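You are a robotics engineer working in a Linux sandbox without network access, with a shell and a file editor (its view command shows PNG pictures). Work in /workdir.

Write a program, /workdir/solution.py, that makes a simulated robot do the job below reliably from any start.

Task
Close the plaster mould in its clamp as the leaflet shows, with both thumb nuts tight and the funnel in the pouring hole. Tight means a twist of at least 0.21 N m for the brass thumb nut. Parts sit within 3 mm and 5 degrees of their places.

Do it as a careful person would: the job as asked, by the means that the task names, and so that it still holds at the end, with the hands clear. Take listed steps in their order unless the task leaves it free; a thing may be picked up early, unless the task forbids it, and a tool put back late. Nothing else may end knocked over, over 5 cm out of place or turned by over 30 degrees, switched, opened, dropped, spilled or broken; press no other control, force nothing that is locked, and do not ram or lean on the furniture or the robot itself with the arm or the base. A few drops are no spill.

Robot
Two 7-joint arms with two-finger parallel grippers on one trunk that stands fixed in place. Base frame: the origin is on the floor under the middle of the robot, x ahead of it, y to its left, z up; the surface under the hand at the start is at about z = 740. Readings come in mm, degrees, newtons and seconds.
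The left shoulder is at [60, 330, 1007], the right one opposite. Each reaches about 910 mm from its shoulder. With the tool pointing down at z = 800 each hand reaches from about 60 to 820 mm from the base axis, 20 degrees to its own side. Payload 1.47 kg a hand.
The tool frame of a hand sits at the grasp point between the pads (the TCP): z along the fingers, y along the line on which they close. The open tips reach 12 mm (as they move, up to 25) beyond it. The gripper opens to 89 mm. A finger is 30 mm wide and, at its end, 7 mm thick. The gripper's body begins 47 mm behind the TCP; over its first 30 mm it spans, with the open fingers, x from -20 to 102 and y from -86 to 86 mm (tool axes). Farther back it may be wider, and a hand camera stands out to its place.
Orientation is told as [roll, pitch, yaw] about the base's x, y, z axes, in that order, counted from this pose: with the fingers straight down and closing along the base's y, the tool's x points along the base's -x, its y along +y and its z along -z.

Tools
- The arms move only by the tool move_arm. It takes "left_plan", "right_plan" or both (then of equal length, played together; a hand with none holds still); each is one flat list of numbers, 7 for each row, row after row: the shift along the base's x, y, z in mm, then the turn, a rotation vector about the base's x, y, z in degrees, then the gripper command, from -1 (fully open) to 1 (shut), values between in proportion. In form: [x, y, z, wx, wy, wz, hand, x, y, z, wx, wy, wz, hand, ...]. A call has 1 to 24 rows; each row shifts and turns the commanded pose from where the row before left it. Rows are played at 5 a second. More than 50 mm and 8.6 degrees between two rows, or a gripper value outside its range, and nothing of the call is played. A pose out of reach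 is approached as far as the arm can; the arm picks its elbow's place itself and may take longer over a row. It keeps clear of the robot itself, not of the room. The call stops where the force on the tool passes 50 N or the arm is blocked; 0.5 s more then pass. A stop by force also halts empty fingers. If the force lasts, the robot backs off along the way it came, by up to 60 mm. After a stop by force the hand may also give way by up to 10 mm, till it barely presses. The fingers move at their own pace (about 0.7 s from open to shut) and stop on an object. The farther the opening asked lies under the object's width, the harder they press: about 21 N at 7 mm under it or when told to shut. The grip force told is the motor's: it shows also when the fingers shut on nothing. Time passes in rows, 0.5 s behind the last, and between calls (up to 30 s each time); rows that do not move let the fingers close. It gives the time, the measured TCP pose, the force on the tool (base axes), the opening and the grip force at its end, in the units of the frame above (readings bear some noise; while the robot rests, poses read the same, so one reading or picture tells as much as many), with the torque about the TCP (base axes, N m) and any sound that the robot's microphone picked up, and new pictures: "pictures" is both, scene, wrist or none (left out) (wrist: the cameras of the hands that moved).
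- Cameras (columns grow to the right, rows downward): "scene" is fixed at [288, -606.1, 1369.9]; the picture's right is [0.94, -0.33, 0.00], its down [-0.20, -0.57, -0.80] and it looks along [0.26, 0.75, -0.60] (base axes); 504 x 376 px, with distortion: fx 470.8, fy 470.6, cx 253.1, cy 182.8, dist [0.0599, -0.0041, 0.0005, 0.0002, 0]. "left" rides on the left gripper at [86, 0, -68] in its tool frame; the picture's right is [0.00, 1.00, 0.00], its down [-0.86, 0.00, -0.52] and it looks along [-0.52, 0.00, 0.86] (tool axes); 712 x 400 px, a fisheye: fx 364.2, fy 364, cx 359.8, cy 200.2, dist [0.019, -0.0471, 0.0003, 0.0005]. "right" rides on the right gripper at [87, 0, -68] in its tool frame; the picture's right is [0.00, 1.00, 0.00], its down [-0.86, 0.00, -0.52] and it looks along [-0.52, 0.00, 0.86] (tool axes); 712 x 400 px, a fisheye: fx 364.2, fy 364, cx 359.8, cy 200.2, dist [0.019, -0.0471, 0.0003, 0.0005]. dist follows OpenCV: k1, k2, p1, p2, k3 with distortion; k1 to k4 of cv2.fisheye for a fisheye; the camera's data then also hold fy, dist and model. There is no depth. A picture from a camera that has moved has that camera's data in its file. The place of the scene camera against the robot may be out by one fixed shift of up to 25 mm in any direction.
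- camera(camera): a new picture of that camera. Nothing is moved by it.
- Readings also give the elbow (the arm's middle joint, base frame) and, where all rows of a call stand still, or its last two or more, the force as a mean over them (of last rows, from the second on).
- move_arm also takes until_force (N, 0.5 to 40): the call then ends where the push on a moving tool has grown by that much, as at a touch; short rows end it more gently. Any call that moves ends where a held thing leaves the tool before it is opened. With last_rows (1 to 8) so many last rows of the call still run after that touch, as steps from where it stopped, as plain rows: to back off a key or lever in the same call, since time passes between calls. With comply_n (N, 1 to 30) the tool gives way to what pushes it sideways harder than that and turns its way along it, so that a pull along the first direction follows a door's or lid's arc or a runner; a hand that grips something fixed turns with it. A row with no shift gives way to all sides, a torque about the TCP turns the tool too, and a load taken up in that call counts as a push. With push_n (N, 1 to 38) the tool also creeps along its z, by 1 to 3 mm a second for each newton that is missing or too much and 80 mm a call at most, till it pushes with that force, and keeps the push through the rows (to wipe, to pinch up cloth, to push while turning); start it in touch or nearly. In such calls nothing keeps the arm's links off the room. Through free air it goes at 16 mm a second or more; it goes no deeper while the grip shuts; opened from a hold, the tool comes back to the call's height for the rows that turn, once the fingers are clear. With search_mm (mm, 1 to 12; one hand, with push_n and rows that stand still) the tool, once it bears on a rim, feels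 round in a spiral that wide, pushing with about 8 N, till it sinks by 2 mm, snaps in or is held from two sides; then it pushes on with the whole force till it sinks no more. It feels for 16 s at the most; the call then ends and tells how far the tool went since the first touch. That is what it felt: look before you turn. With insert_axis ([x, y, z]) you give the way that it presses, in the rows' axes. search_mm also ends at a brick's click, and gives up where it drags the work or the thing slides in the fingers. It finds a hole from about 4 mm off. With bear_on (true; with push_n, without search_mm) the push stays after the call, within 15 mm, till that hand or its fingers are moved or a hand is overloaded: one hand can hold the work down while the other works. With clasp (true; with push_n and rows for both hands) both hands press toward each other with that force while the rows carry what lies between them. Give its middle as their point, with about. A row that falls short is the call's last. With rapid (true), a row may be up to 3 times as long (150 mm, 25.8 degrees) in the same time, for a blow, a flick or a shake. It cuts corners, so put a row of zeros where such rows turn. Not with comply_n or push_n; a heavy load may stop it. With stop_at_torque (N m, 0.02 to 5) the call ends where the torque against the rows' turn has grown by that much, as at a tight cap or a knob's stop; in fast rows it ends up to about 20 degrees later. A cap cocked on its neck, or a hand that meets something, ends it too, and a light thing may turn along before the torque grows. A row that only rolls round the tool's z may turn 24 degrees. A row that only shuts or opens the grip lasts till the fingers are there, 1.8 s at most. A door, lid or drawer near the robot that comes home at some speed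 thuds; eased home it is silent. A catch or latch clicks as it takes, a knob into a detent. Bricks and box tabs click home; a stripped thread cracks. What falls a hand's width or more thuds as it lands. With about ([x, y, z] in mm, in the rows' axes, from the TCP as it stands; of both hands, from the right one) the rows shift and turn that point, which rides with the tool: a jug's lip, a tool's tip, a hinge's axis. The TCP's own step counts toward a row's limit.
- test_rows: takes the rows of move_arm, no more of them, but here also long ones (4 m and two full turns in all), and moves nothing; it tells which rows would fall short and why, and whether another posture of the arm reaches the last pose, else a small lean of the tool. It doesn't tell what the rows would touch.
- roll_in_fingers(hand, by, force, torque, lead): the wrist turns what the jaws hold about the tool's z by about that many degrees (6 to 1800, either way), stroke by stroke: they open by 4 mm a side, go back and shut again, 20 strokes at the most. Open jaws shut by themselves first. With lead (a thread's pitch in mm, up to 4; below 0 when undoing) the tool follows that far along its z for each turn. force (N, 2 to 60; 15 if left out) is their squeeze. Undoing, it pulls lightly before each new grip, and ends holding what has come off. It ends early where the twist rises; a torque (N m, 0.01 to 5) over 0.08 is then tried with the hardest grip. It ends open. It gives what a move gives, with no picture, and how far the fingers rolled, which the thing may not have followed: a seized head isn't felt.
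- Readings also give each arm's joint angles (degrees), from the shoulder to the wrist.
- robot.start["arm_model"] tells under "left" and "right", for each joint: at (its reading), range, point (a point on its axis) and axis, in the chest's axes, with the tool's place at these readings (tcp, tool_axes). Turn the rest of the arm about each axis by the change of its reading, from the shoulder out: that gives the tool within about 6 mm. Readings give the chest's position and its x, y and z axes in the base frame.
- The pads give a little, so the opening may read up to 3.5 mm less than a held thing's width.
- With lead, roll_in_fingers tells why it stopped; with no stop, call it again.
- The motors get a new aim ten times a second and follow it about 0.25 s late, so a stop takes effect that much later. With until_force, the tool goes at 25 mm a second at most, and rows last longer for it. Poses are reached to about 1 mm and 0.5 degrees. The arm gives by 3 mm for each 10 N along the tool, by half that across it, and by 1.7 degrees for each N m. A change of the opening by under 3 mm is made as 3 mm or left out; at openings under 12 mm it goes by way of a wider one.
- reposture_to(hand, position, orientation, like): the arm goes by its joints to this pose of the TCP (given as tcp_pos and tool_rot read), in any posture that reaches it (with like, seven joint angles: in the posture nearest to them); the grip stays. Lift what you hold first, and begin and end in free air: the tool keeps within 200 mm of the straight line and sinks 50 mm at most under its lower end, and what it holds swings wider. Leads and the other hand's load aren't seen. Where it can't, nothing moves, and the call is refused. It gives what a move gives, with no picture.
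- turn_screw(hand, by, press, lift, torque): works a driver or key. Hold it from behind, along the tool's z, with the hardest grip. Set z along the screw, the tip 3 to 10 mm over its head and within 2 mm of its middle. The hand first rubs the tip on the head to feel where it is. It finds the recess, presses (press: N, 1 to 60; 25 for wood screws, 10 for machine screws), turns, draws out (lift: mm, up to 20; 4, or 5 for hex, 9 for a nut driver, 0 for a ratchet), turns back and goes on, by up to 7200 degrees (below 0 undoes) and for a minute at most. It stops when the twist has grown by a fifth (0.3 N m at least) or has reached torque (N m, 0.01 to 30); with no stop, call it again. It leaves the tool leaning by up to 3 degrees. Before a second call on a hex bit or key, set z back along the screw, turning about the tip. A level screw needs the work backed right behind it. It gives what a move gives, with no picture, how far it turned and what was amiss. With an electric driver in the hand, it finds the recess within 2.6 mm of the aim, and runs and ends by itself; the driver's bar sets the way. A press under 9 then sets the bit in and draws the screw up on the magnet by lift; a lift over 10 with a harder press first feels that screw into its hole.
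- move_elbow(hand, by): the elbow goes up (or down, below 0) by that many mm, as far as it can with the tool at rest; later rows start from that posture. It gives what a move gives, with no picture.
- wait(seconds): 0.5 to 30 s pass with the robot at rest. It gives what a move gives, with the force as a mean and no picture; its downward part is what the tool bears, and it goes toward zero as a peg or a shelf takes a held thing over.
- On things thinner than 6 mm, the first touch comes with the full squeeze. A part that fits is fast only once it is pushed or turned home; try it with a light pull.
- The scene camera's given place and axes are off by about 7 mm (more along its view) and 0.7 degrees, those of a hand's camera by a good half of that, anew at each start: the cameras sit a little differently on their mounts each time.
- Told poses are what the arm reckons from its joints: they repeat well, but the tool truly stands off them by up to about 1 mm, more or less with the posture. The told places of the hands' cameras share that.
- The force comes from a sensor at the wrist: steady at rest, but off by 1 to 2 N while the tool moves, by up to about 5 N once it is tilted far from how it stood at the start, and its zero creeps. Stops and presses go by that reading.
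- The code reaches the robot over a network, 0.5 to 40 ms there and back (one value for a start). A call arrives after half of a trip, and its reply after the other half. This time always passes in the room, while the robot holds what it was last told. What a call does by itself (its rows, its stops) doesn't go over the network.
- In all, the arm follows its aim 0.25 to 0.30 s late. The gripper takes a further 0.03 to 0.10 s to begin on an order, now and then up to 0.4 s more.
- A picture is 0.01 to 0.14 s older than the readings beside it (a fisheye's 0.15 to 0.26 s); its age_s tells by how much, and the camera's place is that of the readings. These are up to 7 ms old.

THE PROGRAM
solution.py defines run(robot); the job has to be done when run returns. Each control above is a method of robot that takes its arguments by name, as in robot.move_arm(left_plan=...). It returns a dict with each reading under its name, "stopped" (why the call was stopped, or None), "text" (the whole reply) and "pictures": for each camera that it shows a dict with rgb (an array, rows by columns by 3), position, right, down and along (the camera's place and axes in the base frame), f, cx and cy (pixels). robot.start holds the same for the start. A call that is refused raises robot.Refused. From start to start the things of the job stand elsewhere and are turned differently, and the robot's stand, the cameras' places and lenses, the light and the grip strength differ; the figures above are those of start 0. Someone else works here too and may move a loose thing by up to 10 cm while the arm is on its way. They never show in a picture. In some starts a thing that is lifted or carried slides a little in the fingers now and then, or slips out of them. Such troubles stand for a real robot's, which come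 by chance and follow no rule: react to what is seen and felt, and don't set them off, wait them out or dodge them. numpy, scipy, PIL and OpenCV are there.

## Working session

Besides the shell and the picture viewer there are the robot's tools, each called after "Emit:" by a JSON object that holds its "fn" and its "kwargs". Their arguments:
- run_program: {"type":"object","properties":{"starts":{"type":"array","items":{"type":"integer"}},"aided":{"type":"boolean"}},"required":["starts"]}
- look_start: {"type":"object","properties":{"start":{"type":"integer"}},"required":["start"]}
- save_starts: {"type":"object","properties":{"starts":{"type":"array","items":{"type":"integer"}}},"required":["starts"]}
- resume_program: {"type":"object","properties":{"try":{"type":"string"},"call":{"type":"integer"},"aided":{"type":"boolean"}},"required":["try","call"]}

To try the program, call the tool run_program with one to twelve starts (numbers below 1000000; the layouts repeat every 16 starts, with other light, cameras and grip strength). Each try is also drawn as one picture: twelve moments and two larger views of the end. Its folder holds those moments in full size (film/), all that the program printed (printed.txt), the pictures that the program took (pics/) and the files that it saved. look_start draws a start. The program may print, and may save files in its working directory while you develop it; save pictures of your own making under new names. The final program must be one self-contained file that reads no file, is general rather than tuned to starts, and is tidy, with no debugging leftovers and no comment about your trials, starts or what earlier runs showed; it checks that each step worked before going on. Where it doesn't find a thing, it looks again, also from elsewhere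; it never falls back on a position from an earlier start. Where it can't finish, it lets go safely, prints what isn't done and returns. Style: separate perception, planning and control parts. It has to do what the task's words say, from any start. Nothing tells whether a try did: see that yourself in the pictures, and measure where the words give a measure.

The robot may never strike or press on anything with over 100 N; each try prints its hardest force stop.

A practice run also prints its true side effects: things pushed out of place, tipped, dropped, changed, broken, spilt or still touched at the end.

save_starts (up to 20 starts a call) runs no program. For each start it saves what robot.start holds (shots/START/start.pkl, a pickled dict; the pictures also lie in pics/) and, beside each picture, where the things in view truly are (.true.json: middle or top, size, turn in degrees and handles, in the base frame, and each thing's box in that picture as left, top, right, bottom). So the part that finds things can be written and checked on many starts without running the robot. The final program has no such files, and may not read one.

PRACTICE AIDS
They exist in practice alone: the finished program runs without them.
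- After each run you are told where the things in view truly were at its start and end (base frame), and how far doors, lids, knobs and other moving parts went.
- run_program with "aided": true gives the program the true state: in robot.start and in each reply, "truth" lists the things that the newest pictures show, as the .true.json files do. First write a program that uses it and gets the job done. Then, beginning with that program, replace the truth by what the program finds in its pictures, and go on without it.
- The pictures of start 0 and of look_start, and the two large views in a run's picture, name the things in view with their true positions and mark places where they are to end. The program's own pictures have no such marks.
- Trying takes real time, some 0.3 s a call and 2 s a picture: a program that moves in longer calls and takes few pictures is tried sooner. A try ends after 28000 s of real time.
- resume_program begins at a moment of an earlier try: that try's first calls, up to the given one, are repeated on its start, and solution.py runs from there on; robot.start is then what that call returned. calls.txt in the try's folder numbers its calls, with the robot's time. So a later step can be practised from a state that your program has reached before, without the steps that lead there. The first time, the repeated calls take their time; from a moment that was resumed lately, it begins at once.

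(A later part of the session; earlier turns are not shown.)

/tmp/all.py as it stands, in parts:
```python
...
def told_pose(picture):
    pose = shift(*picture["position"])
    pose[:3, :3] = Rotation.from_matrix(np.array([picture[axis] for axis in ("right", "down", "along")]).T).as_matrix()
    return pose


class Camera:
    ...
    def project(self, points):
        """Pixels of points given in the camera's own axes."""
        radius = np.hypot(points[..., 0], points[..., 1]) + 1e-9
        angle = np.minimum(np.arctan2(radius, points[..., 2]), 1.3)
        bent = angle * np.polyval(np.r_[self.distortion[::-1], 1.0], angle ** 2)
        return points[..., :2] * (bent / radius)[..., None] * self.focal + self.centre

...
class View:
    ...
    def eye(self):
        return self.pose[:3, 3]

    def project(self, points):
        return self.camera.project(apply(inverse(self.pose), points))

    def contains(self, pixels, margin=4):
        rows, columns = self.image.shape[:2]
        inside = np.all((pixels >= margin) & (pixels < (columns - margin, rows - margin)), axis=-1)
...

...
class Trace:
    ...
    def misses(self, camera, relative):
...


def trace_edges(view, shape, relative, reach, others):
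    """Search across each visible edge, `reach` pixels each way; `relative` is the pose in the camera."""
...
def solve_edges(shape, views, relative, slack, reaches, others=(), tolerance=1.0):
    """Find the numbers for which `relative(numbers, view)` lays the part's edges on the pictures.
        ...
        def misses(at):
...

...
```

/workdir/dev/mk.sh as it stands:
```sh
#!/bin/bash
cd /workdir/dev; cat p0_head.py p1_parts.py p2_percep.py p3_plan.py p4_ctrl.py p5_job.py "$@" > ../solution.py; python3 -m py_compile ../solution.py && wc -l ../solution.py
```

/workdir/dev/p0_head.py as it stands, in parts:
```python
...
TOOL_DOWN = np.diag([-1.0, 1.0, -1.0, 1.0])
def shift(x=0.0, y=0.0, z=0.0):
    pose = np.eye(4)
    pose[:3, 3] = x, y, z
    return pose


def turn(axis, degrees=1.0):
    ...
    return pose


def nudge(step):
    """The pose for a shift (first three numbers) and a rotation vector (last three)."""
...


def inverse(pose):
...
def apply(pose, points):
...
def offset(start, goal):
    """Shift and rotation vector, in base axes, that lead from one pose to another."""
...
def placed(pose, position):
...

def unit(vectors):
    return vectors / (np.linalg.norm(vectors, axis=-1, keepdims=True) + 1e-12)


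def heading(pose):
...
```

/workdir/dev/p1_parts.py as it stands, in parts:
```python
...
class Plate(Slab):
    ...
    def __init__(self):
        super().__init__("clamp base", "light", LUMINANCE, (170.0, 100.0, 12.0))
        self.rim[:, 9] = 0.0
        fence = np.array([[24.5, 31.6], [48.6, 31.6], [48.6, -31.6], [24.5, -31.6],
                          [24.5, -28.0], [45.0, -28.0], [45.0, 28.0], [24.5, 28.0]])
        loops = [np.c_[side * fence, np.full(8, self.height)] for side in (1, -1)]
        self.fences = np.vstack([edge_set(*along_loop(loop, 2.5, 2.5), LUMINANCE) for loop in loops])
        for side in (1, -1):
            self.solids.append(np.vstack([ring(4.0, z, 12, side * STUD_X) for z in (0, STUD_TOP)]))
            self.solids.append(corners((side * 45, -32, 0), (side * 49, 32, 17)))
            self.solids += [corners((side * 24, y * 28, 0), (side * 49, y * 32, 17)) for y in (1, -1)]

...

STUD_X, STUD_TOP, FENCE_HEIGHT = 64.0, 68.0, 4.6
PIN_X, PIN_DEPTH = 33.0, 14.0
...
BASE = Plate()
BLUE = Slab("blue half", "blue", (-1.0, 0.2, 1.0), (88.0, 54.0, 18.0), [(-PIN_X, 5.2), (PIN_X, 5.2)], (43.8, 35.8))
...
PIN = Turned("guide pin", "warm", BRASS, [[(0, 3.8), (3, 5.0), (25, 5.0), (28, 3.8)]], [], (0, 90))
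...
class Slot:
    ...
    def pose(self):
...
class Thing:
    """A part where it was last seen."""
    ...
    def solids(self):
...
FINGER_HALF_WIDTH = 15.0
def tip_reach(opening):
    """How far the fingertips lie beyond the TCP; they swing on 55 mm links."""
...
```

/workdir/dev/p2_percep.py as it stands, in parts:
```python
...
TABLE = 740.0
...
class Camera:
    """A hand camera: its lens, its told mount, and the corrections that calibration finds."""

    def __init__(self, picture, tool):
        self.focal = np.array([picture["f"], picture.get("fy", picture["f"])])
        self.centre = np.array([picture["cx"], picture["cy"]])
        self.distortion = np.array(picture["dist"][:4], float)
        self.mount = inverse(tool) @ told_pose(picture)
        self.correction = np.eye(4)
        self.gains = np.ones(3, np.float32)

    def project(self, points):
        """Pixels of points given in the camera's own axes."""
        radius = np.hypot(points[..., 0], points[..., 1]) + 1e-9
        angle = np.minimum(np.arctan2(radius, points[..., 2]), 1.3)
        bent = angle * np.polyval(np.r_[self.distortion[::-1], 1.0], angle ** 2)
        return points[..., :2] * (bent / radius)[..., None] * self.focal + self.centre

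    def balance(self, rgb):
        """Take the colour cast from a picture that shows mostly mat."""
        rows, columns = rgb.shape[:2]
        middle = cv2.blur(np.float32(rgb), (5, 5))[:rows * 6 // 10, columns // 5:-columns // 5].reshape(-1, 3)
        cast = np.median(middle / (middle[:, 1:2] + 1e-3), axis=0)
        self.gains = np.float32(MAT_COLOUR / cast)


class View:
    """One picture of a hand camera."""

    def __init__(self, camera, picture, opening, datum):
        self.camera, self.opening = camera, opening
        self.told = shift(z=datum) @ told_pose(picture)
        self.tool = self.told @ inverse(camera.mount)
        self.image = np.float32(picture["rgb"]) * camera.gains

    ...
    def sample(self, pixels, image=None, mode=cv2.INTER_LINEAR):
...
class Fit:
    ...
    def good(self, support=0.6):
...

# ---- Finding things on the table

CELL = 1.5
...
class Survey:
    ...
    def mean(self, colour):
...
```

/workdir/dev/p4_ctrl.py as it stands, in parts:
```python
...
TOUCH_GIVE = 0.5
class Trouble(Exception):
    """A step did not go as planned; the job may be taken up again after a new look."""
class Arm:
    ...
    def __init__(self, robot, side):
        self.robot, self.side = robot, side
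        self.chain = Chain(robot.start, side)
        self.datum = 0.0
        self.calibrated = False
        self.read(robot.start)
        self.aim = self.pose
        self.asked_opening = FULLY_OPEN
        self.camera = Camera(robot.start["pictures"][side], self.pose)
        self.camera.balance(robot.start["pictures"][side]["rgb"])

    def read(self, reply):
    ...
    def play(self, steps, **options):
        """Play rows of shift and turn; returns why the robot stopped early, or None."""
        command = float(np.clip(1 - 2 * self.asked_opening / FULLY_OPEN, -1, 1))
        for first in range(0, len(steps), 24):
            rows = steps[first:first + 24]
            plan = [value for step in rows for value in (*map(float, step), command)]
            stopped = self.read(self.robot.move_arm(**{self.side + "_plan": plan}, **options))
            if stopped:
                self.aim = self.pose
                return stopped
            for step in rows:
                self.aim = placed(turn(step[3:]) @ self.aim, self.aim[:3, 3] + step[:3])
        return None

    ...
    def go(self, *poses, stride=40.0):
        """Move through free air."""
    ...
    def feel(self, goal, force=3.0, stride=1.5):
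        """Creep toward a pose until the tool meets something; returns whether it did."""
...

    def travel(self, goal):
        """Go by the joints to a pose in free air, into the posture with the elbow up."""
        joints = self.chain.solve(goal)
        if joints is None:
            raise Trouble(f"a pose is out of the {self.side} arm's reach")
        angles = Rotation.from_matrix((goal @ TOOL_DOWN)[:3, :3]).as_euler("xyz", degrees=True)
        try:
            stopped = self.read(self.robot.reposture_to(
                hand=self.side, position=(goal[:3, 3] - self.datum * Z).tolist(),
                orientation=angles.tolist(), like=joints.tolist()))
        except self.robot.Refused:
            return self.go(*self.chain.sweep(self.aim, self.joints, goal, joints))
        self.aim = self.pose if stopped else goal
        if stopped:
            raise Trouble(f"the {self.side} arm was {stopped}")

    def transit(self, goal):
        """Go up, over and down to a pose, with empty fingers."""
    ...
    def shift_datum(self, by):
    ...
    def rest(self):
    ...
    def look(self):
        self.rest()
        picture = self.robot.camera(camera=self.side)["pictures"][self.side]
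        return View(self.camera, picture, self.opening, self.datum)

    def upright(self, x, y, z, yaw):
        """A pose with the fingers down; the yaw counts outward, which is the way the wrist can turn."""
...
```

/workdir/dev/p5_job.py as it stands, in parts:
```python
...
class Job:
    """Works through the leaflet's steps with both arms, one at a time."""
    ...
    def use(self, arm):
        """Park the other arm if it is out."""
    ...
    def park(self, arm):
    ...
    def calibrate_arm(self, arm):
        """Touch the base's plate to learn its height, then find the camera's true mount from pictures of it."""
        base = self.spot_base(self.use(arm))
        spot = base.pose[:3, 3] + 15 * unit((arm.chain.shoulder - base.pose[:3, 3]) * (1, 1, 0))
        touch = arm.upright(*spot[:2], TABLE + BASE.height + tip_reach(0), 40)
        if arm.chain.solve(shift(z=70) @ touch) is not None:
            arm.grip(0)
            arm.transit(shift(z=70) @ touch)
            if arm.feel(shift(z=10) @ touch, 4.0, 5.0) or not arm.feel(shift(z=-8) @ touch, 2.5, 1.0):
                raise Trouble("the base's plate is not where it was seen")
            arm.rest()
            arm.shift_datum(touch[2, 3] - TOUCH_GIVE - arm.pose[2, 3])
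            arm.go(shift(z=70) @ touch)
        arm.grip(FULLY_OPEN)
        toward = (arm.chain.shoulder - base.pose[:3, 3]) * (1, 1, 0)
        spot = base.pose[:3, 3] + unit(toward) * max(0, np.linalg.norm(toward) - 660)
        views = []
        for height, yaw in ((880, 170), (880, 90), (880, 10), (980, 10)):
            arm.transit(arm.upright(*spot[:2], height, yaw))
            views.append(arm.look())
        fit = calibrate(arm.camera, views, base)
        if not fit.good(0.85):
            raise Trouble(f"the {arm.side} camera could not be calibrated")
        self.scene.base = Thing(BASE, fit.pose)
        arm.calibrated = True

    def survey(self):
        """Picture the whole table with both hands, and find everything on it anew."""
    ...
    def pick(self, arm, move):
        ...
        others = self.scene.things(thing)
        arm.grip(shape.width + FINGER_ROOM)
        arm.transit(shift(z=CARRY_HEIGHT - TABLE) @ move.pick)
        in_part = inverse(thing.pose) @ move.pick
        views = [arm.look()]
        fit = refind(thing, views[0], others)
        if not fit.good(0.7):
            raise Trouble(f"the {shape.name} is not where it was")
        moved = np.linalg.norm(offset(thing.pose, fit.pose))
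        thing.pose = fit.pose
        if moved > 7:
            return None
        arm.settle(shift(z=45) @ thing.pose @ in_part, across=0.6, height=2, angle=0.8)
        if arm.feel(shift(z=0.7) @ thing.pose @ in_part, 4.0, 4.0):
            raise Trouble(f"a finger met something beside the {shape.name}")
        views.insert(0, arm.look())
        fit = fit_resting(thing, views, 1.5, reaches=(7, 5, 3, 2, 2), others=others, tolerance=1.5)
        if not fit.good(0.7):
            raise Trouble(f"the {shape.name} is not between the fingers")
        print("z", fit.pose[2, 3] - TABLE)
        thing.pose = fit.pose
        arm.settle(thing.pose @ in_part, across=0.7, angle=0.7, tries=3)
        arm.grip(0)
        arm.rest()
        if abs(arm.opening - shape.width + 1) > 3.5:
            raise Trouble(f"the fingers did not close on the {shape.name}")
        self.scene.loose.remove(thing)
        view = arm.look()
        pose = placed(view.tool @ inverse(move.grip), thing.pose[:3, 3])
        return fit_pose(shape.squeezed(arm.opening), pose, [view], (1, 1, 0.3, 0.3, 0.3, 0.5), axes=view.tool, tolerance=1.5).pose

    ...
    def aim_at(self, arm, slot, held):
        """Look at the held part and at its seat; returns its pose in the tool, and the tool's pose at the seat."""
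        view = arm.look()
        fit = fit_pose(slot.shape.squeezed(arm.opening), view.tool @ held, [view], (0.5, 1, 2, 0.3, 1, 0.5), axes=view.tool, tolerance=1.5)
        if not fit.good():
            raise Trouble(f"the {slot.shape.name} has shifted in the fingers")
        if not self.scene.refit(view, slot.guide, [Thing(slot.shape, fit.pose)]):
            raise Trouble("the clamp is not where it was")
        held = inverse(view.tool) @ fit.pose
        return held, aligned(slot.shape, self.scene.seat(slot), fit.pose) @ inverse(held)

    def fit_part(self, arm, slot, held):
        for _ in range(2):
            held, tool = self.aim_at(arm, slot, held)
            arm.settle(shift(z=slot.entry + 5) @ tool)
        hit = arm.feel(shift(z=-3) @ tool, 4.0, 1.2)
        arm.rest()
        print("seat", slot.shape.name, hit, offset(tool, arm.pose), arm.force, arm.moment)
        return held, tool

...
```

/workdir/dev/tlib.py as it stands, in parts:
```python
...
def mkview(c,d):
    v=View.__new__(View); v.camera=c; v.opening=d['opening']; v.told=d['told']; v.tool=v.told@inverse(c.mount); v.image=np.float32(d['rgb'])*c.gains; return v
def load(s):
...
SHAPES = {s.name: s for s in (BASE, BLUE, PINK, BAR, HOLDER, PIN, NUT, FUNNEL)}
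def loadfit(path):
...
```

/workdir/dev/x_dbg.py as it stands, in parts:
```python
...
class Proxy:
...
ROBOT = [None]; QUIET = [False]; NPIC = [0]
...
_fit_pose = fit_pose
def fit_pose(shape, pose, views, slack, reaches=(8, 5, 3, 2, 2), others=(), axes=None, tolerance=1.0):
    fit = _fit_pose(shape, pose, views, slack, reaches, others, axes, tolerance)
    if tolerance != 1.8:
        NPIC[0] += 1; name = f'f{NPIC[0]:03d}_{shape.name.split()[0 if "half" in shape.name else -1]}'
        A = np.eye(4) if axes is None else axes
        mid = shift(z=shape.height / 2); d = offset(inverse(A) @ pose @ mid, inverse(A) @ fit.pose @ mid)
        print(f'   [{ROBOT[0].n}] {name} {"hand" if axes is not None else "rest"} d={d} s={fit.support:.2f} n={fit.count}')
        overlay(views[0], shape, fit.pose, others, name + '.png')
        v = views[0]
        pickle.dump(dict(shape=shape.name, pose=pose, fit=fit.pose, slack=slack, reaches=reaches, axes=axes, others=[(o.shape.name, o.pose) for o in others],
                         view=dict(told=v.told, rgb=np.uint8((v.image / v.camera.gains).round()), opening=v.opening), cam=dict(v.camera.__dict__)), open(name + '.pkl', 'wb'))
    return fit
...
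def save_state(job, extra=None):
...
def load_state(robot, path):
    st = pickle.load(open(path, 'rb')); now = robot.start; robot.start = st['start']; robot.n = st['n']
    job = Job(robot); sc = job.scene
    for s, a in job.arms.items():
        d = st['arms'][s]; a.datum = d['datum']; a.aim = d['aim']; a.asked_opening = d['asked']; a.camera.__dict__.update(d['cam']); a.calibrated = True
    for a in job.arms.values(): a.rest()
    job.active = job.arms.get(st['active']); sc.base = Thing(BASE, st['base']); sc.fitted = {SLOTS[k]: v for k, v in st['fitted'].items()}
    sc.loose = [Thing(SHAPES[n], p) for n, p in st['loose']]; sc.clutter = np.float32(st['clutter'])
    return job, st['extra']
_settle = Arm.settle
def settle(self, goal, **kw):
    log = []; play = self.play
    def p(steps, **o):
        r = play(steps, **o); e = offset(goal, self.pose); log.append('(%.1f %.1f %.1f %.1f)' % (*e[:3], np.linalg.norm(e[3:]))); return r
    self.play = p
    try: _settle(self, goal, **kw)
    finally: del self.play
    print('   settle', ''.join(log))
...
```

Emit:
{"fn": "resume_program", "kwargs": {"try": "runs/010_start12", "call": 105}}

```text
start 12: the program crashed; ended at 199 s after 63 calls; force stops 0; side effects: mould pin is still touched; picture: runs/012_start12/film.png
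truly, at the start (base frame, mm): mould clamp base middle [501.0, 16.0, 774.0], turned 9.0 degrees; blue mould half middle [415.0, 152.0, 749.0], turned -116.0 degrees; pink mould half middle [583.0, -173.0, 749.0], turned -166.0 degrees; clamp bar middle [678.0, -234.0, 745.0], turned -90.0 degrees; brass guide pin middle [704.0, 330.0, 754.0], turned 136.0 degrees; brass guide pin middle [641.0, 322.0, 754.0], turned 8.0 degrees; small yellow funnel middle [707.0, 90.0, 760.0], turned -11.0 degrees; brass thumb nut middle [389.0, -86.0, 747.0], turned 119.0 degrees; brass thumb nut middle [632.0, -5.0, 747.0], turned -157.0 degrees; pin holder middle [635.0, 205.0, 750.0], turned -90.0 degrees; short upright panel middle [532.0, -465.0, 778.0], turned -90.0 degrees; short upright panel middle [574.0, -465.0, 778.0], turned -90.0 degrees; short upright panel middle [616.0, -465.0, 778.0], turned -90.0 degrees; panel holder middle [595.0, -465.0, 748.0], turned -90.0 degrees; long back panel middle [658.0, -465.0, 778.0], turned -90.0 degrees
truly, at the end (base frame, mm): mould clamp base middle [501.0, 16.0, 774.0], turned 9.0 degrees; blue mould half middle [500.0, 16.0, 763.0], turned 9.0 degrees; pink mould half middle [583.0, -173.0, 749.0], turned -166.0 degrees; clamp bar middle [678.0, -234.0, 745.0], turned -90.0 degrees; brass guide pin middle [466.0, 9.0, 832.0], turned -111.0 degrees; brass guide pin middle [641.0, 322.0, 754.0], turned 8.0 degrees; small yellow funnel middle [707.0, 90.0, 760.0], turned -11.0 degrees; brass thumb nut middle [389.0, -86.0, 747.0], turned 119.0 degrees; brass thumb nut middle [632.0, -5.0, 747.0], turned -157.0 degrees; pin holder middle [635.0, 205.0, 750.0], turned -90.0 degrees; short upright panel middle [532.0,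 -465.0, 778.0], turned -90.0 degrees; short upright panel middle [574.0, -465.0, 778.0], turned -90.0 degrees; mould leaflet middle [860.0, 6.0, 873.0], turned -92.0 degrees; short upright panel middle [616.0, -465.0, 778.0], turned -90.0 degrees; panel holder middle [595.0, -465.0, 748.0], turned -90.0 degrees; long back panel middle [658.0, -465.0, 778.0], turned -90.0 degrees
MOVE blue half left 0.4
   [113] f001_blue rest d=[-0.6  -1.2   1.65  0.    0.    0.09] s=1.00 n=196
   settle (0.8 0.2 0.1 0.3)(-0.6 -0.4 0.1 0.3)(0.4 -0.7 0.3 0.4)(-0.6 0.7 0.1 0.1)(0.3 -0.2 0.0 0.2)
   [121] f002_blue rest d=[-0.12  0.1  -0.17  0.    0.    0.  ] s=1.00 n=392
z 1.487001780540254
   settle (-0.1 -0.1 -0.5 0.2)
   [126] f003_blue hand d=[ 0.05 -0.3  -0.04  0.02 -0.05  0.1 ] s=0.95 n=165
width 52.0 [-0.2 -0.1  2.8]
   [131] f004_blue hand d=[-0.24 -0.88 -0.25  0.01 -0.09 -0.  ] s=0.85 n=148
   [131] f005_base rest d=[-1.11  0.36 -0.25  0.   -0.    0.33] s=1.00 n=169
   settle (-0.8 0.1 -0.6 0.2)(-0.8 0.2 -0.9 0.3)(0.2 -0.3 -0.5 0.4)(-0.0 -0.3 0.5 0.3)(-0.2 -0.4 0.4 0.3)(0.2 0.6 -0.3 0.4)(0.2 0.2 0.0 0.3)
   [140] f006_blue hand d=[-0.1  -0.01  0.12  0.01 -0.08  0.01] s=0.88 n=153
   [140] f007_base rest d=[ 0.03  0.11  0.65  0.    0.   -0.07] s=0.95 n=159
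   settle (-0.4 -0.2 -0.4 0.4)(-0.3 -0.0 0.6 0.2)
seat blue half True [-0.36  0.36  6.46 -0.14 -0.08  0.11] [ 0.4 -0.5  0.3] [ 0.1   0.06 -0.01]
STATE 144
   [148] f008_base rest d=[-0.06 -0.29 -0.36  0.   -0.    0.06] s=0.95 n=266
   [148] f009_blue rest d=[-0.11 -0.37  3.23 -0.4   2.31 -0.04] s=0.97 n=191
STATE 148
MOVE guide pin left 0.4
   [154] f010_pin rest d=[-0.36 -1.39  0.    0.    0.    0.  ] s=1.00 n=71
   settle (-0.4 0.2 0.0 0.0)
   [158] f011_pin rest d=[ 0.16 -0.54  1.39  0.    0.    0.  ] s=0.99 n=138
z 1.387142385204129
   settle (-0.5 -0.3 0.2 0.1)
   [163] f012_pin hand d=[-0.45  0.6  -0.03  0.01 -0.    0.  ] s=0.85 n=45
width 10.0 [ 0.4 -0.8  0.2]
   [168] f013_pin hand d=[-0.01 -1.34 -0.23  0.    0.07  0.  ] s=0.54 n=29
Traceback (most recent call last):
  File "solution.py", line 1379, in run
    held, tool = job.fit_part(arm, move.slot, held)
                 ~~~~~~~~~~~~^^^^^^^^^^^^^^^^^^^^^^
  File "solution.py", line 1292, in fit_part
    held, tool = self.aim_at(arm, slot, held)
                 ~~~~~~~~~~~^^^^^^^^^^^^^^^^^
  File "solution.py", line 1284, in aim_at
    raise Trouble(f"the {slot.shape.name} has shifted in the fingers")
<run_path>.Trouble: the guide pin has shifted in the fingers
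```

```bash
cd /workdir/runs/012_start12; python3 -c "
import cv2,numpy as np
ims=[cv2.imread(f) for f in ('f007_base.png','f008_base.png','f012_pin.png','f013_pin.png')]
H=max(i.shape[0] for i in ims[:2]); pad=lambda i,H: cv2.copyMakeBorder(i,0,H-i.shape[0],0,0,0)
cv2.imwrite('/tmp/a.png',np.hstack([pad(i,H) for i in ims[:2]]))
H=max(i.shape[0] for i in ims[2:]); cv2.imwrite('/tmp/b.png',np.hstack([pad(i,H) for i in ims[2:]]))"
```

```text
(no output)
```

View /tmp/a.png

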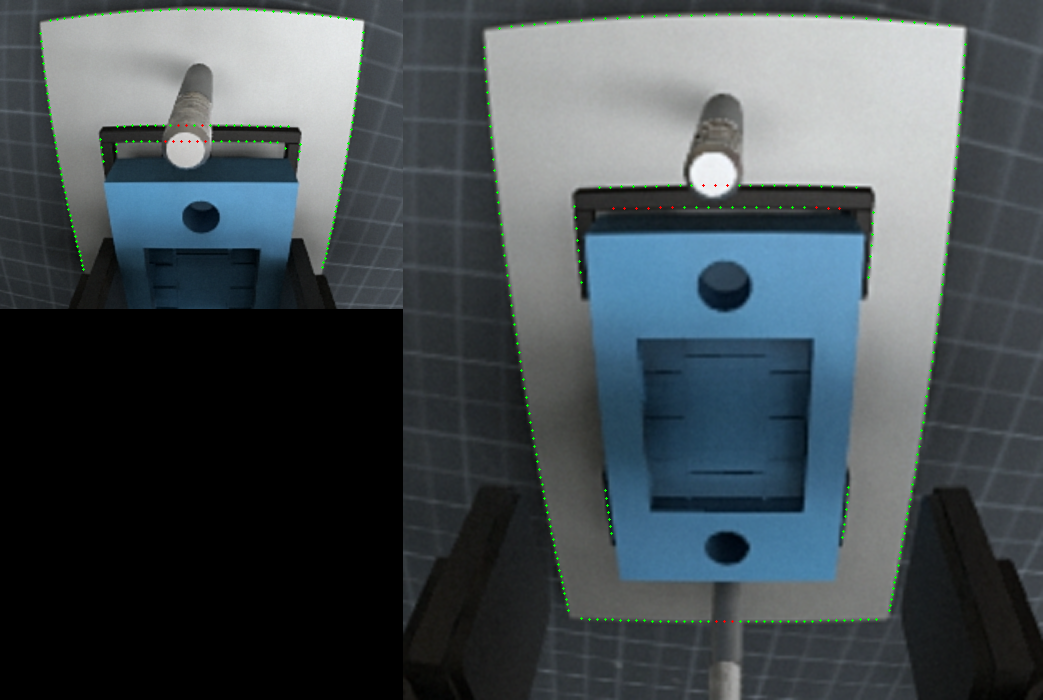

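View /tmp/b.png

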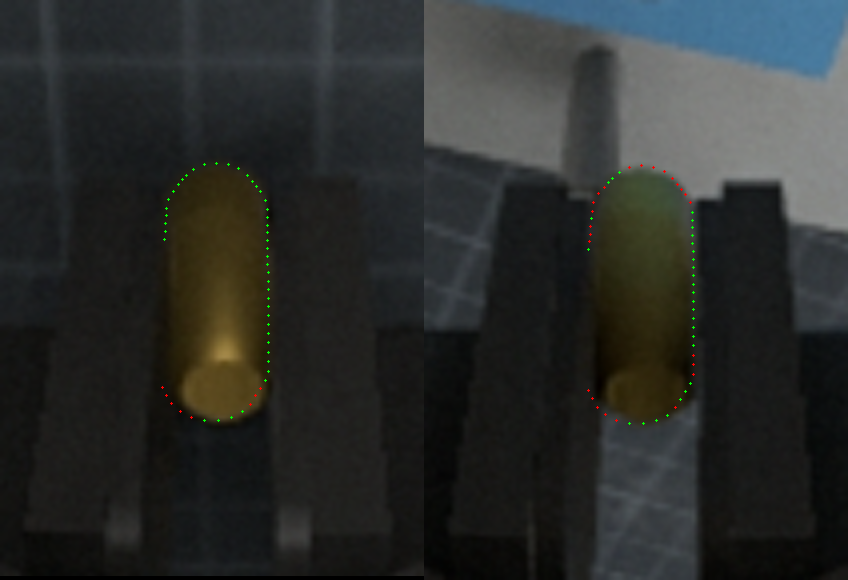

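```bash
cd /workdir/dev; cat > t_dbg.py <<'EOF'
exec(open('/workdir/dev/tlib.py').read())
for f in ('f003_blue','f004_blue','f006_blue','f012_pin','f013_pin'):
    d=loadfit(f'/workdir/runs/012_start12/{f}.pkl')
    print(f,'start',offset(TOOL_DOWN,inverse(d['v'].tool)@d['pose'])[:3],'fit',offset(TOOL_DOWN,inverse(d['v'].tool)@d['fit'])[:3])
print(d['cam']['mount'])
for s in range(6):
    st=pickle.load(open(f'/workdir/shots/{s}/start.pkl','rb'))
    for h in ('left','right'):
        tool=shift(*st[h+'_tcp_pos']); tool[:3,:3]=Rotation.from_euler('xyz',st[h+'_tool_rot'],degrees=True).as_matrix(); tool=tool@TOOL_DOWN
        m=inverse(tool)@told_pose(st['pictures'][h]); print(s,h,m[:3,3],m[:3,0],m[:3,2],st[h+'_tool_rot'])
EOF
python3 t_dbg.py; cat ../runs/012_start12/pics/$(ls ../runs/012_start12/pics | grep json | sed -n 3p)
```

```text
f003_blue start [-0.61 -0.33 26.3 ] fit [-0.57 -0.64 26.26]
f004_blue start [-0.27  0.29 26.43] fit [-0.52 -0.59 26.18]
f006_blue start [-0.52 -0.59 26.18] fit [-0.64 -0.6  26.29]
f012_pin start [-0.43 -2.1  42.49] fit [-0.88 -1.51 42.46]
f013_pin start [-0.75 -0.04 42.74] fit [-0.75 -1.39 42.51]
[[  0.    -0.86  -0.52  87.2 ]
 [  1.     0.    -0.    -0.4 ]
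 [  0.    -0.52   0.86 -68.1 ]
 [  0.     0.     0.     1.  ]]
0 left [ 86.7    0.95 -68.4 ] [0. 1. 0.] [-0.52 -0.    0.86] [0.0, 0.0, 0.1]
0 right [ 86.7   -0.35 -68.  ] [ 0.  1. -0.] [-0.52  0.    0.85] [0.0, 0.0, 0.1]
1 left [ 87.8   -0.12 -68.1 ] [-0.  1.  0.] [-0.52 -0.    0.86] [-0.1, 0.0, 0.0]
1 right [ 86.48  -0.28 -67.85] [ 0.  1. -0.] [-0.52  0.    0.86] [0.1, -0.1, 0.0]
2 left [ 85.9   0.4 -68. ] [-0.  1.  0.] [-0.52 -0.    0.85] [0.0, 0.0, 0.0]
2 right [ 86.7    0.05 -68.  ] [-0.  1.  0.] [-0.52 -0.    0.85] [0.0, 0.0, 0.1]
3 left [ 86.5   0.8 -67.9] [0. 1. 0.] [-0.52  0.    0.86] [0.0, 0.0, 0.0]
3 right [ 86.2  -0.2 -67.8] [0. 1. 0.] [-0.52  0.    0.86] [0.0, 0.0, 0.0]
4 left [ 85.6    0.65 -67.9 ] [0. 1. 0.] [-0.52 -0.    0.86] [0.0, 0.0, 0.1]
4 right [ 86.68   0.   -67.95] [0. 1. 0.] [-0.52  0.    0.86] [0.0, -0.1, 0.0]
5 left [ 87.5  -0.9 -68.1] [-0.  1. -0.] [-0.52  0.    0.86] [0.0, 0.0, 0.0]
5 right [ 86.2   0.  -67.6] [-0.  1. -0.] [-0.52  0.    0.86] [0.0, 0.0, 0.0]
{"position": [376.8, 70.8, 836.7], "right": [-0.9013, 0.4333, -0.001], "down": [0.371, 0.7727, 0.515], "along": [0.2239, 0.4638, -0.8572], "f": 364.2, "cx": 359.8, "cy": 200.2, "fy": 364.0, "dist": [0.019, -0.0471, 0.0003, 0.0005], "model": "fisheye", "age_s": 0.19}
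```

```bash
cd /workdir/dev; cat > x_noise.py <<'EOF'
def run(robot):
    robot = ROBOT[0] = Proxy(robot)
    job, extra = load_state(robot, '/workdir/runs/010_start12/state105.pkl')
    arm = job.use(job.arms['left']); b = job.scene.base
    home = arm.upright(*b.pose[:2, 3], 840, 90)
    arm.transit(home)
    seq = [(0,0,0),(0,0,0),(0,0,10),(0,0,0),(10,0,0),(0,0,0),(-10,0,0),(0,0,0),(0,10,0),(0,0,0),(0,-10,0),(0,0,0),(.4,0,0),(.8,0,0),(1.2,0,0),(.8,0,0),(.4,0,0),(0,0,0),(0,.5,0),(0,1,0),(0,.5,0),(0,0,0)]
    for k, d in enumerate(seq):
        if k != 1: arm.go(shift(*d) @ home, stride=10)
        first = offset(arm.aim, arm.pose)[:3]
        v = arm.look()
        f = _fit_pose(BASE, b.pose, [v], (5, 5, 3, 0, 0, 2))
        true = v.tool[:3, 3] - (f.pose[:3, 3] - b.pose[:3, 3])
        print(d, 'move', first, 'wait', offset(arm.aim, arm.pose), 'cam', offset(arm.aim, v.tool), 'seen', true - arm.aim[:3, 3])
EOF
./mk.sh x_dbg.py x_noise.py
```

```text
1378 ../solution.py
```

Emit:
{"fn": "resume_program", "kwargs": {"try": "runs/010_start12", "call": 105}}

```text
start 12: the program ran to its end; ended at 172 s after 70 calls; force stops 0; side effects: none; picture: runs/013_start12/film.png
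truly, at the start (base frame, mm): mould clamp base middle [501.0, 16.0, 774.0], turned 9.0 degrees; blue mould half middle [415.0, 152.0, 749.0], turned -116.0 degrees; pink mould half middle [583.0, -173.0, 749.0], turned -166.0 degrees; clamp bar middle [678.0, -234.0, 745.0], turned -90.0 degrees; brass guide pin middle [704.0, 330.0, 754.0], turned 136.0 degrees; brass guide pin middle [641.0, 322.0, 754.0], turned 8.0 degrees; small yellow funnel middle [707.0, 90.0, 760.0], turned -11.0 degrees; brass thumb nut middle [389.0, -86.0, 747.0], turned 119.0 degrees; brass thumb nut middle [632.0, -5.0, 747.0], turned -157.0 degrees; pin holder middle [635.0, 205.0, 750.0], turned -90.0 degrees; short upright panel middle [532.0, -465.0, 778.0], turned -90.0 degrees; short upright panel middle [574.0, -465.0, 778.0], turned -90.0 degrees; short upright panel middle [616.0, -465.0, 778.0], turned -90.0 degrees; panel holder middle [595.0, -465.0, 748.0], turned -90.0 degrees; long back panel middle [658.0, -465.0, 778.0], turned -90.0 degrees
truly, at the end (base frame, mm): mould clamp base middle [501.0, 16.0, 774.0], turned 9.0 degrees; blue mould half middle [415.0, 152.0, 749.0], turned -116.0 degrees; pink mould half middle [583.0, -173.0, 749.0], turned -166.0 degrees; clamp bar middle [678.0, -234.0, 745.0], turned -90.0 degrees; brass guide pin middle [704.0, 330.0, 754.0], turned 136.0 degrees; brass guide pin middle [641.0, 322.0, 754.0], turned 8.0 degrees; small yellow funnel middle [707.0, 90.0, 760.0], turned -11.0 degrees; brass thumb nut middle [389.0, -86.0, 747.0], turned 119.0 degrees; brass thumb nut middle [632.0, -5.0, 747.0], turned -157.0 degrees; pin holder middle [635.0, 205.0, 750.0], turned -90.0 degrees; mould leaflet middle [860.0, 6.0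, 873.0], turned -92.0 degrees; short upright panel middle [532.0, -465.0, 778.0], turned -90.0 degrees; short upright panel middle [574.0, -465.0, 778.0], turned -90.0 degrees; short upright panel middle [616.0, -465.0, 778.0], turned -90.0 degrees; panel holder middle [595.0, -465.0, 748.0], turned -90.0 degrees; long back panel middle [658.0, -465.0, 778.0], turned -90.0 degrees
n [-0.26  0.57 -0.33]
(0, 0, 0) move [-0.18  0.2   0.16] wait [-0.18  0.4   0.06 -0.2  -0.    0.1 ] cam [-1.14  0.13 -0.12 -0.31  0.1   0.09] seen [-0.12  0.08 -0.39]
(-10, 0, 0) move [-0.58  0.5  -0.34] wait [-0.48  0.6  -0.44 -0.2  -0.    0.1 ] cam [-1.45  0.54 -0.5  -0.3   0.11  0.1 ] seen [-0.45  0.34 -0.72]
(0, 0, 0) move [0.02 0.5  0.16] wait [-0.18  0.4   0.26 -0.2  -0.    0.1 ] cam [-1.23  0.32  0.17 -0.32  0.1   0.09] seen [-0.15  0.14 -0.28]
(0, 10, 0) move [-0.08  0.3   0.36] wait [-0.18  0.2   0.06 -0.2  -0.    0.1 ] cam [-1.33  0.23 -0.12 -0.31  0.08  0.1 ] seen [-0.14  0.09 -0.46]
(0, 0, 0) move [-0.18  0.8   0.06] wait [-0.18  0.6   0.16 -0.2  -0.    0.1 ] cam [-1.22  0.43 -0.11 -0.31  0.1   0.09] seen [-0.29  0.3  -0.37]
(0, -10, 0) move [-0.38  0.2   0.46] wait [-0.38  0.3   0.46 -0.2  -0.    0.1 ] cam [-1.42  0.44  0.3  -0.31  0.09  0.09] seen [-0.38  0.27 -0.22]
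(0, 0, 0) move [-0.28  0.6   0.26] wait [-0.28  0.4   0.36 -0.2  -0.    0.1 ] cam [-1.62  0.55  0.31 -0.29  0.1   0.08] seen [-0.46  0.14 -0.19]
(0.4, 0, 0) move [-0.68  0.4   0.36] wait [-0.68  0.4   0.36 -0.2  -0.    0.1 ] cam [-2.02  0.55  0.31 -0.29  0.1   0.08] seen [-0.88  0.14 -0.2 ]
(0.8, 0, 0) move [-0.18  0.2   0.26] wait [-0.28  0.2   0.26 -0.2  -0.    0.1 ] cam [-1.44  0.04  0.2  -0.31  0.11  0.09] seen [-0.31 -0.18 -0.17]
(1.2, 0, 0) move [-0.68  0.2   0.26] wait [-0.68  0.2   0.26 -0.2  -0.    0.1 ] cam [-1.84  0.04  0.2  -0.31  0.11  0.09] seen [-0.71 -0.17 -0.18]
(0.8, 0, 0) move [-0.28  0.2   0.26] wait [-0.28  0.2   0.26 -0.2  -0.    0.1 ] cam [-1.44  0.04  0.2  -0.31  0.11  0.09] seen [-0.31 -0.18 -0.17]
(0.4, 0, 0) move [0.12 0.2  0.26] wait [ 0.12  0.2   0.26 -0.2  -0.    0.1 ] cam [-1.04  0.04  0.2  -0.31  0.11  0.09] seen [ 0.08 -0.17 -0.19]
(0, 0, 0) move [-0.58  0.4   0.26] wait [-0.58  0.4   0.26 -0.2  -0.    0.1 ] cam [-1.72  0.25 -0.09 -0.29  0.1   0.09] seen [-0.49  0.17 -0.21]
(0, 0.5, 0) move [-0.58 -0.1   0.26] wait [-0.58 -0.1   0.26 -0.2  -0.    0.1 ] cam [-1.72 -0.25  0.01 -0.29  0.1   0.09] seen [-0.48 -0.33 -0.19]
(0, 1, 0) move [-0.28  0.4   0.16] wait [-0.38  0.2   0.26 -0.2  -0.    0.1 ] cam [-1.33  0.12  0.37 -0.32  0.08  0.1 ] seen [-0.16  0.12 -0.2 ]
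(0, 0.5, 0) move [-0.38  0.8   0.26] wait [-0.38  0.7   0.26 -0.2  -0.    0.1 ] cam [-1.33  0.62  0.27 -0.32  0.08  0.1 ] seen [-0.16  0.62 -0.21]
(0, 0, 0) move [-0.58  0.4   0.46] wait [-0.48  0.5   0.36 -0.2  -0.    0.1 ] cam [-1.73  0.44  0.2  -0.31  0.1   0.09] seen [-0.49  0.17 -0.2 ]
```

```bash
cd /workdir/dev; cat > t_dbg.py <<'EOF'
exec(open('/workdir/dev/tlib.py').read())
res={}
for s in range(14):
    d=load(s); b,l,c=pickle.load(open(f'/workdir/surveys/scene{s}.pkl','rb'))
    things=[Thing(BASE,b)]+[Thing(SHAPES[n],p) for n,p in l]
    for side in d:
        for th in things:
            if th.shape.turned: continue
            vs=[v for v in d[side]['sur']+d[side]['cal'] if v.contains(v.project(th.solids()[0])).all()]
            if len(vs)<3: continue
            rel={v:inverse(v.pose)@th.pose for v in vs}; oth=[t for t in things if t is not th]
            n,su,c=solve_edges(th.shape,vs,lambda at,v: rel[v]@nudge(at[:6])@np.diag([1+at[6]/100,1+at[7]/100,1,1]),(5,5,5,0,0,2,5,5),(6,4,3,2,2),oth,1.5)
            n2,su,c=solve_edges(th.shape,vs,lambda at,v: rel[v]@nudge(at[:6]),(5,5,5,0,0,2),(6,4,3,2,2),oth,1.5)
            res.setdefault(th.shape.name,[]).append([n[2],n[6],n[7],n2[2],su])
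for k,v in res.items():
    v=np.array(v); print(k,len(v),'z,sx,sy,zonly,support',np.median(v,0),v.std(0))
EOF
python3 t_dbg.py
```

```text
clamp base 27 z,sx,sy,zonly,support [ 0.23 -0.03 -0.08  0.2   0.97] [0.2  0.19 0.13 0.16 0.03]
blue half 22 z,sx,sy,zonly,support [0.9  0.57 1.18 1.08 0.98] [0.54 0.38 0.36 0.64 0.06]
pink half 24 z,sx,sy,zonly,support [0.57 0.59 1.15 0.86 0.99] [0.46 0.54 0.91 0.95 0.07]
clamp bar 25 z,sx,sy,zonly,support [0.98 0.25 0.35 0.92 0.99] [0.73 0.42 0.79 0.88 0.05]
pin holder 24 z,sx,sy,zonly,support [1.54 0.51 1.39 1.86 0.99] [0.58 0.29 0.7  0.71 0.07]
```

```bash
cd /workdir/runs/012_start12; ls film pics | tr '\n' ' '; python3 -c "
import cv2,glob
fs=sorted(glob.glob('pics/*left.png'))
a=cv2.imread(fs[-5]); b=cv2.imread(fs[-1])
cv2.imwrite('/tmp/a.png',cv2.resize(b[0:260,200:712],None,fx=2.5,fy=2.5,interpolation=cv2.INTER_CUBIC))"
```

```text
film: 00_121s.png 01_129s.png 02_137s.png 03_137s.png 04_144s.png 05_153s.png 06_161s.png 07_170s.png 08_179s.png 09_179s.png 10_190s.png 11_199s.png  pics: 126_right.json 126_right.png 135_left.json 135_left.png 144_left.json 144_left.png 150_left.json 150_left.png 156_left.json 156_left.png 166_left.json 166_left.png 175_left.json 175_left.png 182_left.json 182_left.png 186_left.json 186_left.png 191_left.json 191_left.png 197_left.json 197_left.png 
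```

View /tmp/a.png

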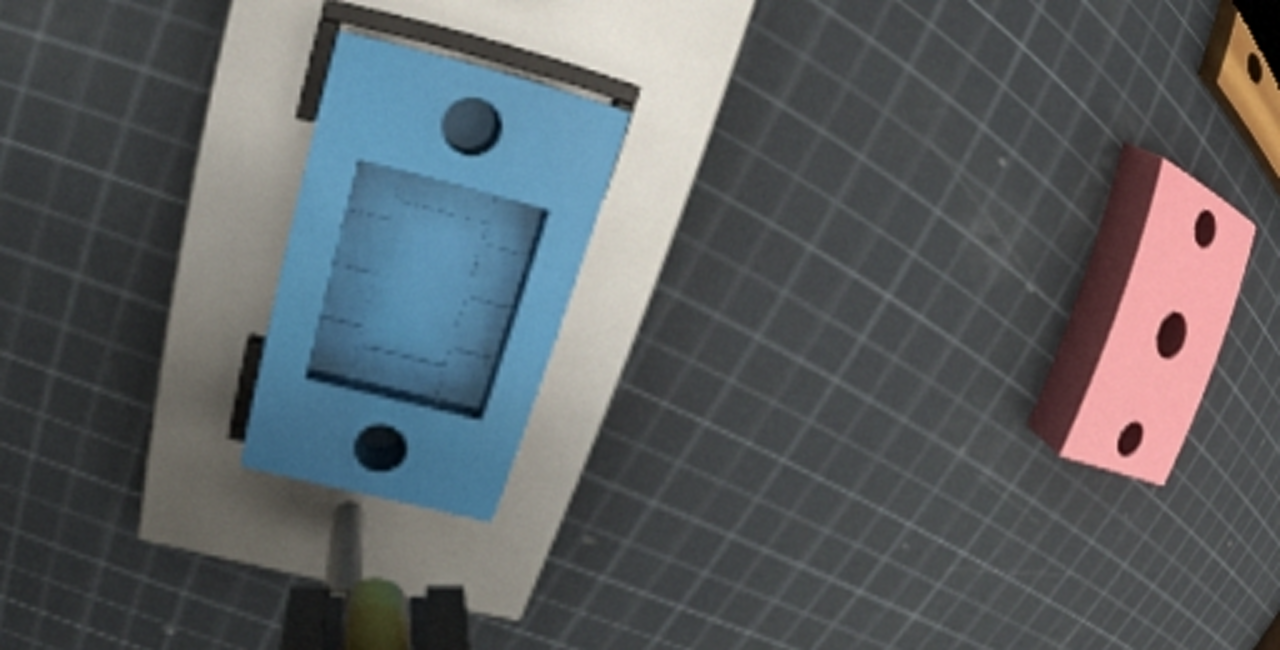

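```bash
cd /workdir/dev; cat > t_dbg.py <<'EOF'
exec(open('/workdir/dev/tlib.py').read())
R='/workdir/runs/012_start12/'
L=lambda f: loadfit(R+f+'.pkl')
a,b=L('f001_blue'),L('f002_blue'); vs=[a['v'],b['v']]; pose=b['fit']
rel={v:inverse(v.pose)@pose for v in vs}
print('two views',solve_edges(BLUE,vs,lambda at,v: rel[v]@nudge(at[:6])@np.diag([1+at[6]/100,1+at[7]/100,1,1]),(5,5,5,0,0,2,5,5),(6,4,3,2,2)),pose[2,3])
def groups(v,shape,pose,others=()):
    rel=inverse(v.pose)@pose; tr=trace_edges(v,shape,rel,3,others); m=tr.misses(v.camera,rel); P=tr.points
    out={}
    for p,x,f in zip(P,m,tr.found):
        if not f: continue
        if shape is BASE: k=('rim' if max(abs(p[0])/85,abs(p[1])/50)>.99 else 'fence%.0f'%p[2])+(' x%.0f'%p[0] if abs(abs(p[0])-85)<.01 or abs(abs(p[0])-45)<.01 or abs(abs(p[0])-48.6)<.01 or abs(abs(p[0])-24.5)<.01 else ' y%.0f'%p[1])
        elif abs(abs(p[0])-44)<.01: k='end%+.0f'%p[0]
        elif abs(p[1])>25.5: k='side%+.0f'%p[1]
        elif abs(p[0])>26: k='hole%+.0f'%(33*np.sign(p[0]))
        else: k='cav x%+.0f'%p[0] if abs(abs(p[0])-21.9)<.01 else 'cav y%+.0f'%p[1]
        out.setdefault(k,[]).append(x)
    print({k:round(float(np.median(x)),2) for k,x in out.items()})
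for v in vs: groups(v,BLUE,pose)
for f in ('f005_base','f007_base','f008_base'):
    d=L(f); groups(d['v'],BASE,d['fit'],d['others']); print(d['fit'][:3,3])
base=L('f008_base')['fit']
for f in ('f009_blue','f013_pin'):
    d=L(f); v=d['v']
    bl=fit_pose(BLUE,L('f009_blue')['fit'],[v],(5,5,5,5,5,5)); ba=fit_pose(BASE,base,[v],(5,5,5,0,0,5),others=[Thing(BLUE,bl.pose)])
    print(f,'blue in base',offset(np.eye(4),inverse(ba.pose)@bl.pose),bl.support,ba.support,ba.pose[:3,3],'eye',apply(inverse(ba.pose),v.eye))
EOF
python3 t_dbg.py
```

```text
two views (array([ 0.21, -0.01, -0.25,  0.  ,  0.  ,  0.  ,  0.22,  0.44]), np.float64(1.0), 392) 741.4870017805403
{'side+27': 0.21, 'end-44': 0.12, 'side-27': -0.37, 'end+44': -0.22, 'hole-33': 0.14, 'hole+33': 0.13, 'cav y-18': 0.62, 'cav x-22': 0.73, 'cav y+18': 0.03, 'cav x+22': 0.09}
{'side+27': -0.2, 'end-44': 0.01, 'side-27': 0.16, 'end+44': 0.1, 'hole-33': 0.44, 'hole+33': 0.13, 'cav y-18': 0.09, 'cav x-22': 0.81, 'cav y+18': 0.2, 'cav x+22': -0.12}
{'rim y50': 0.09, 'rim y-50': 0.03, 'rim x85': -0.03, 'fence17 y32': 0.6, 'fence12 x49': 0.05, 'fence17 y-32': 0.03, 'fence12 y-28': 0.54, 'fence17 x45': 0.43, 'fence12 y28': -0.07}
[500.26  15.36 739.75]
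{'rim y50': 0.07, 'rim y-50': 0.07, 'rim x85': -0.08, 'fence17 y32': 1.01, 'fence12 x49': -0.21, 'fence17 y-32': -0.01, 'fence12 y-28': 0.56, 'fence17 x45': 0.58, 'fence12 y28': -0.44}
[500.3   15.47 740.4 ]
{'rim y50': -0.02, 'rim x-85': 0.04, 'rim y-50': -0.04, 'rim x85': 0.04, 'fence17 y32': 0.61, 'fence12 x49': 0.09, 'fence17 y-32': 0.17, 'fence17 x45': 0.65}
[500.24  15.18 740.04]
f009_blue blue in base [-0.52 -0.35 15.26 -0.05  2.34 -0.04] 0.9744897959183674 0.9416058394160584 [500.24  15.18 740.03] eye [ 86.95  -3.02 164.45]
f013_pin blue in base [-1.01 -0.25 15.22 -0.2   2.54  0.  ] 1.0 0.9644670050761421 [500.44  15.4  739.95] eye [ 51.49  17.62 196.61]
```

```bash
cd /workdir/dev; python3 - <<'EOF'
p=open('p2_percep.py').read()
p=p.replace('''    """A hand camera: its lens, its told mount, and the corrections that calibration finds."""

    def __init__(self, picture, tool):''','''    """A hand camera: its lens, and the corrections that calibration finds."""

    def __init__(self, picture):''')
p=p.replace('''        self.mount = inverse(tool) @ told_pose(picture)
''','')
p=p.replace('''    def __init__(self, camera, picture, opening, datum):
        self.camera, self.opening = camera, opening
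        self.told = shift(z=datum) @ told_pose(picture)
        self.tool = self.told @ inverse(camera.mount)
''','''    def __init__(self, camera, picture, tool, opening, datum):
        self.camera, self.tool, self.opening = camera, tool, opening
        self.told = shift(z=datum) @ told_pose(picture)
''')
p=p.replace('''# ---- Finding things on the table
''','''def centre_on_fingers(view):
    """Shift a camera's correction so that the shut fingertips, seen against the plate, lie on the tool's axis."""
    across, back = np.meshgrid(np.arange(-12, 12.01, 0.05), np.arange(2, 7))
    points = np.dstack([np.full(across.shape, FINGER_HALF_WIDTH), across, tip_reach(0) - back])
    profile = view.sample(view.project(apply(view.tool, points)), mode=cv2.INTER_CUBIC).mean(axis=(0, 2))
    slope = ndimage.gaussian_filter1d(profile, 5, order=1)
    error = (across[0, slope.argmin()] + across[0, slope.argmax()]) / 2
    if abs(error) < 1.5:
        view.camera.correction = inverse(view.told) @ shift(*-error * view.tool[:3, 1]) @ view.pose
    print("finger centre", error, across[0, slope.argmin()], across[0, slope.argmax()])


# ---- Finding things on the table
''')
open('p2_percep.py','w').write(p)
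p=open('p1_parts.py').read()
p=p.replace('''        self.rim[:, 9] = 0.0
''','''        self.rim[:, 2] -= 1.0  # the plate's edge is rounded
        self.rim[:, 9] = 0.0
''').replace("64.0, 68.0, 4.6","64.0, 68.0, 4.0")
open('p1_parts.py','w').write(p)
p=open('p4_ctrl.py').read()
p=p.replace("Camera(robot.start[\"pictures\"][side], self.pose)","Camera(robot.start[\"pictures\"][side])")
p=p.replace("View(self.camera, picture, self.opening, self.datum)","View(self.camera, picture, self.pose, self.opening, self.datum)")
i=p.index('    def settle('); j=p.index('    def travel(')
p=p[:i]+'''    def settle(self, goal, across=0.45, tries=3):
        """Go to a pose by the readings, working off the error that the joints' friction leaves."""
        for attempt in range(tries):
            error = offset(self.pose, goal)
            if np.hypot(*error[:2]) < across and abs(error[2]) < 0.8 and np.linalg.norm(error[3:]) < 0.5:
                break
            self.aim = moved(goal, -error * (0.7 if attempt else 1.0))
            self.go(goal, stride=12.0)
        self.aim = goal

'''+p[j:]
p=p.replace("self.aim = placed(turn(step[3:]) @ self.aim, self.aim[:3, 3] + step[:3])","self.aim = moved(self.aim, step)")
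open('p4_ctrl.py','w').write(p)
p=open('p0_head.py').read()
p=p.replace('''def unit(''','''def moved(pose, step):
    """The opposite of `offset`: a pose shifted, and turned about its own origin, in base axes."""
    return placed(turn(step[3:]) @ pose, pose[:3, 3] + step[:3])


def unit(''')
open('p0_head.py','w').write(p)
p=open('p5_job.py').read()
p=p.replace("across=0.6, height=2, angle=0.8)","0.8, 2)").replace("across=0.7, angle=0.7, tries=3)","0.6, 2)")
p=p.replace("moved = np.linalg","shifted = np.linalg").replace("if moved > 7","if shifted > 7")
p=p.replace('''            arm.rest()
            arm.shift_datum(touch[2, 3] - TOUCH_GIVE - arm.pose[2, 3])
            arm.go(shift(z=70) @ touch)
''','''            arm.rest()
            arm.shift_datum(touch[2, 3] - TOUCH_GIVE - arm.pose[2, 3])
            arm.go(shift(z=3) @ touch)
            fingers = arm.look()
            arm.go(shift(z=70) @ touch)
''')
p=p.replace('''        self.scene.base = Thing(BASE, fit.pose)
''','''        centre_on_fingers(fingers)
        self.scene.base = Thing(BASE, fit.pose)
''')
p=p.replace("touch = arm.upright(*spot[:2], TABLE + BASE.height + tip_reach(0), 40)","touch = arm.upright(*spot[:2], TABLE + BASE.height + tip_reach(0), 10 + (arm.chain.outward * heading(base.pose) - 10) % 180)")
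p=p.replace("(1, 1, 0.3, 0.3, 0.3, 0.5), axes","(1, 0.2, 0.3, 0.3, 0.3, 0.5), axes").replace("pose = placed(view.tool @ inverse(move.grip), thing.pose[:3, 3])","""pose = placed(view.tool @ inverse(move.grip), thing.pose[:3, 3])
        pose = shift(*-apply(inverse(view.tool), pose[:3, 3])[1] * view.tool[:3, 1]) @ pose""")
p=p.replace("(0.5, 1, 2, 0.3, 1, 0.5), axes","(0.3, 0.1, 1, 0.1, 0.3, 0.3), axes").replace("if not fit.good():\n            raise Trouble(f\"the {slot.shape.name} has shifted","if not fit.good(0.4):\n            raise Trouble(f\"the {slot.shape.name} has shifted")
p=p.replace('''        for _ in range(2):
            held, tool = self.aim_at(arm, slot, held)
            arm.settle(shift(z=slot.entry + 5) @ tool)
        hit = arm.feel(shift(z=-3) @ tool, 4.0, 1.2)
        arm.rest()
        print("seat", slot.shape.name, hit, offset(tool, arm.pose), arm.force, arm.moment)
''','''        held, tool = self.aim_at(arm, slot, held)
        arm.settle(shift(z=slot.entry + 8) @ tool, tries=1)
        held, tool = self.aim_at(arm, slot, held)
        arm.settle(shift(z=slot.entry + 3) @ tool)
        hit = arm.feel(shift(z=-3) @ tool, 4.0, 1.2)
        print("seat", slot.shape.name, hit, offset(tool, arm.pose), arm.force, arm.moment)
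        arm.rest()
        print("seat", slot.shape.name, hit, offset(tool, arm.pose), arm.force, arm.moment)
        if slot.shape is PIN:
            hit = arm.feel(shift(z=-8) @ arm.aim, 15.0, 1.2)
            print("push", slot.shape.name, hit, offset(tool, arm.pose), arm.force, arm.moment)
''')
open('p5_job.py','w').write(p)
t=open('x_try1.py').read()
t=t.replace('''    job, extra = load_state(robot, '/workdir/runs/010_start12/state105.pkl')
''','''    job = Job(robot)
    for a in job.arms.values(): job.park(a)
    job.survey(); save_state(job)
''')
open('x_try1.py','w').write(t)
t=open('x_dbg.py').read()
t=t.replace("view=dict(told=v.told,","view=dict(told=v.told, tool=v.tool,").replace("def settle(self, goal, **kw):","def settle(self, goal, *a, **kw):").replace("_settle(self, goal, **kw)","_settle(self, goal, *a, **kw)")
open('x_dbg.py','w').write(t)
t=open('tlib.py').read()
t=t.replace("v.tool=v.told@inverse(c.mount)","v.tool=d['tool'] if 'tool' in d else v.told@inverse(c.mount)")
open('tlib.py','w').write(t)
EOF
./mk.sh x_dbg.py x_try1.py
```

```text
1413 ../solution.py
```

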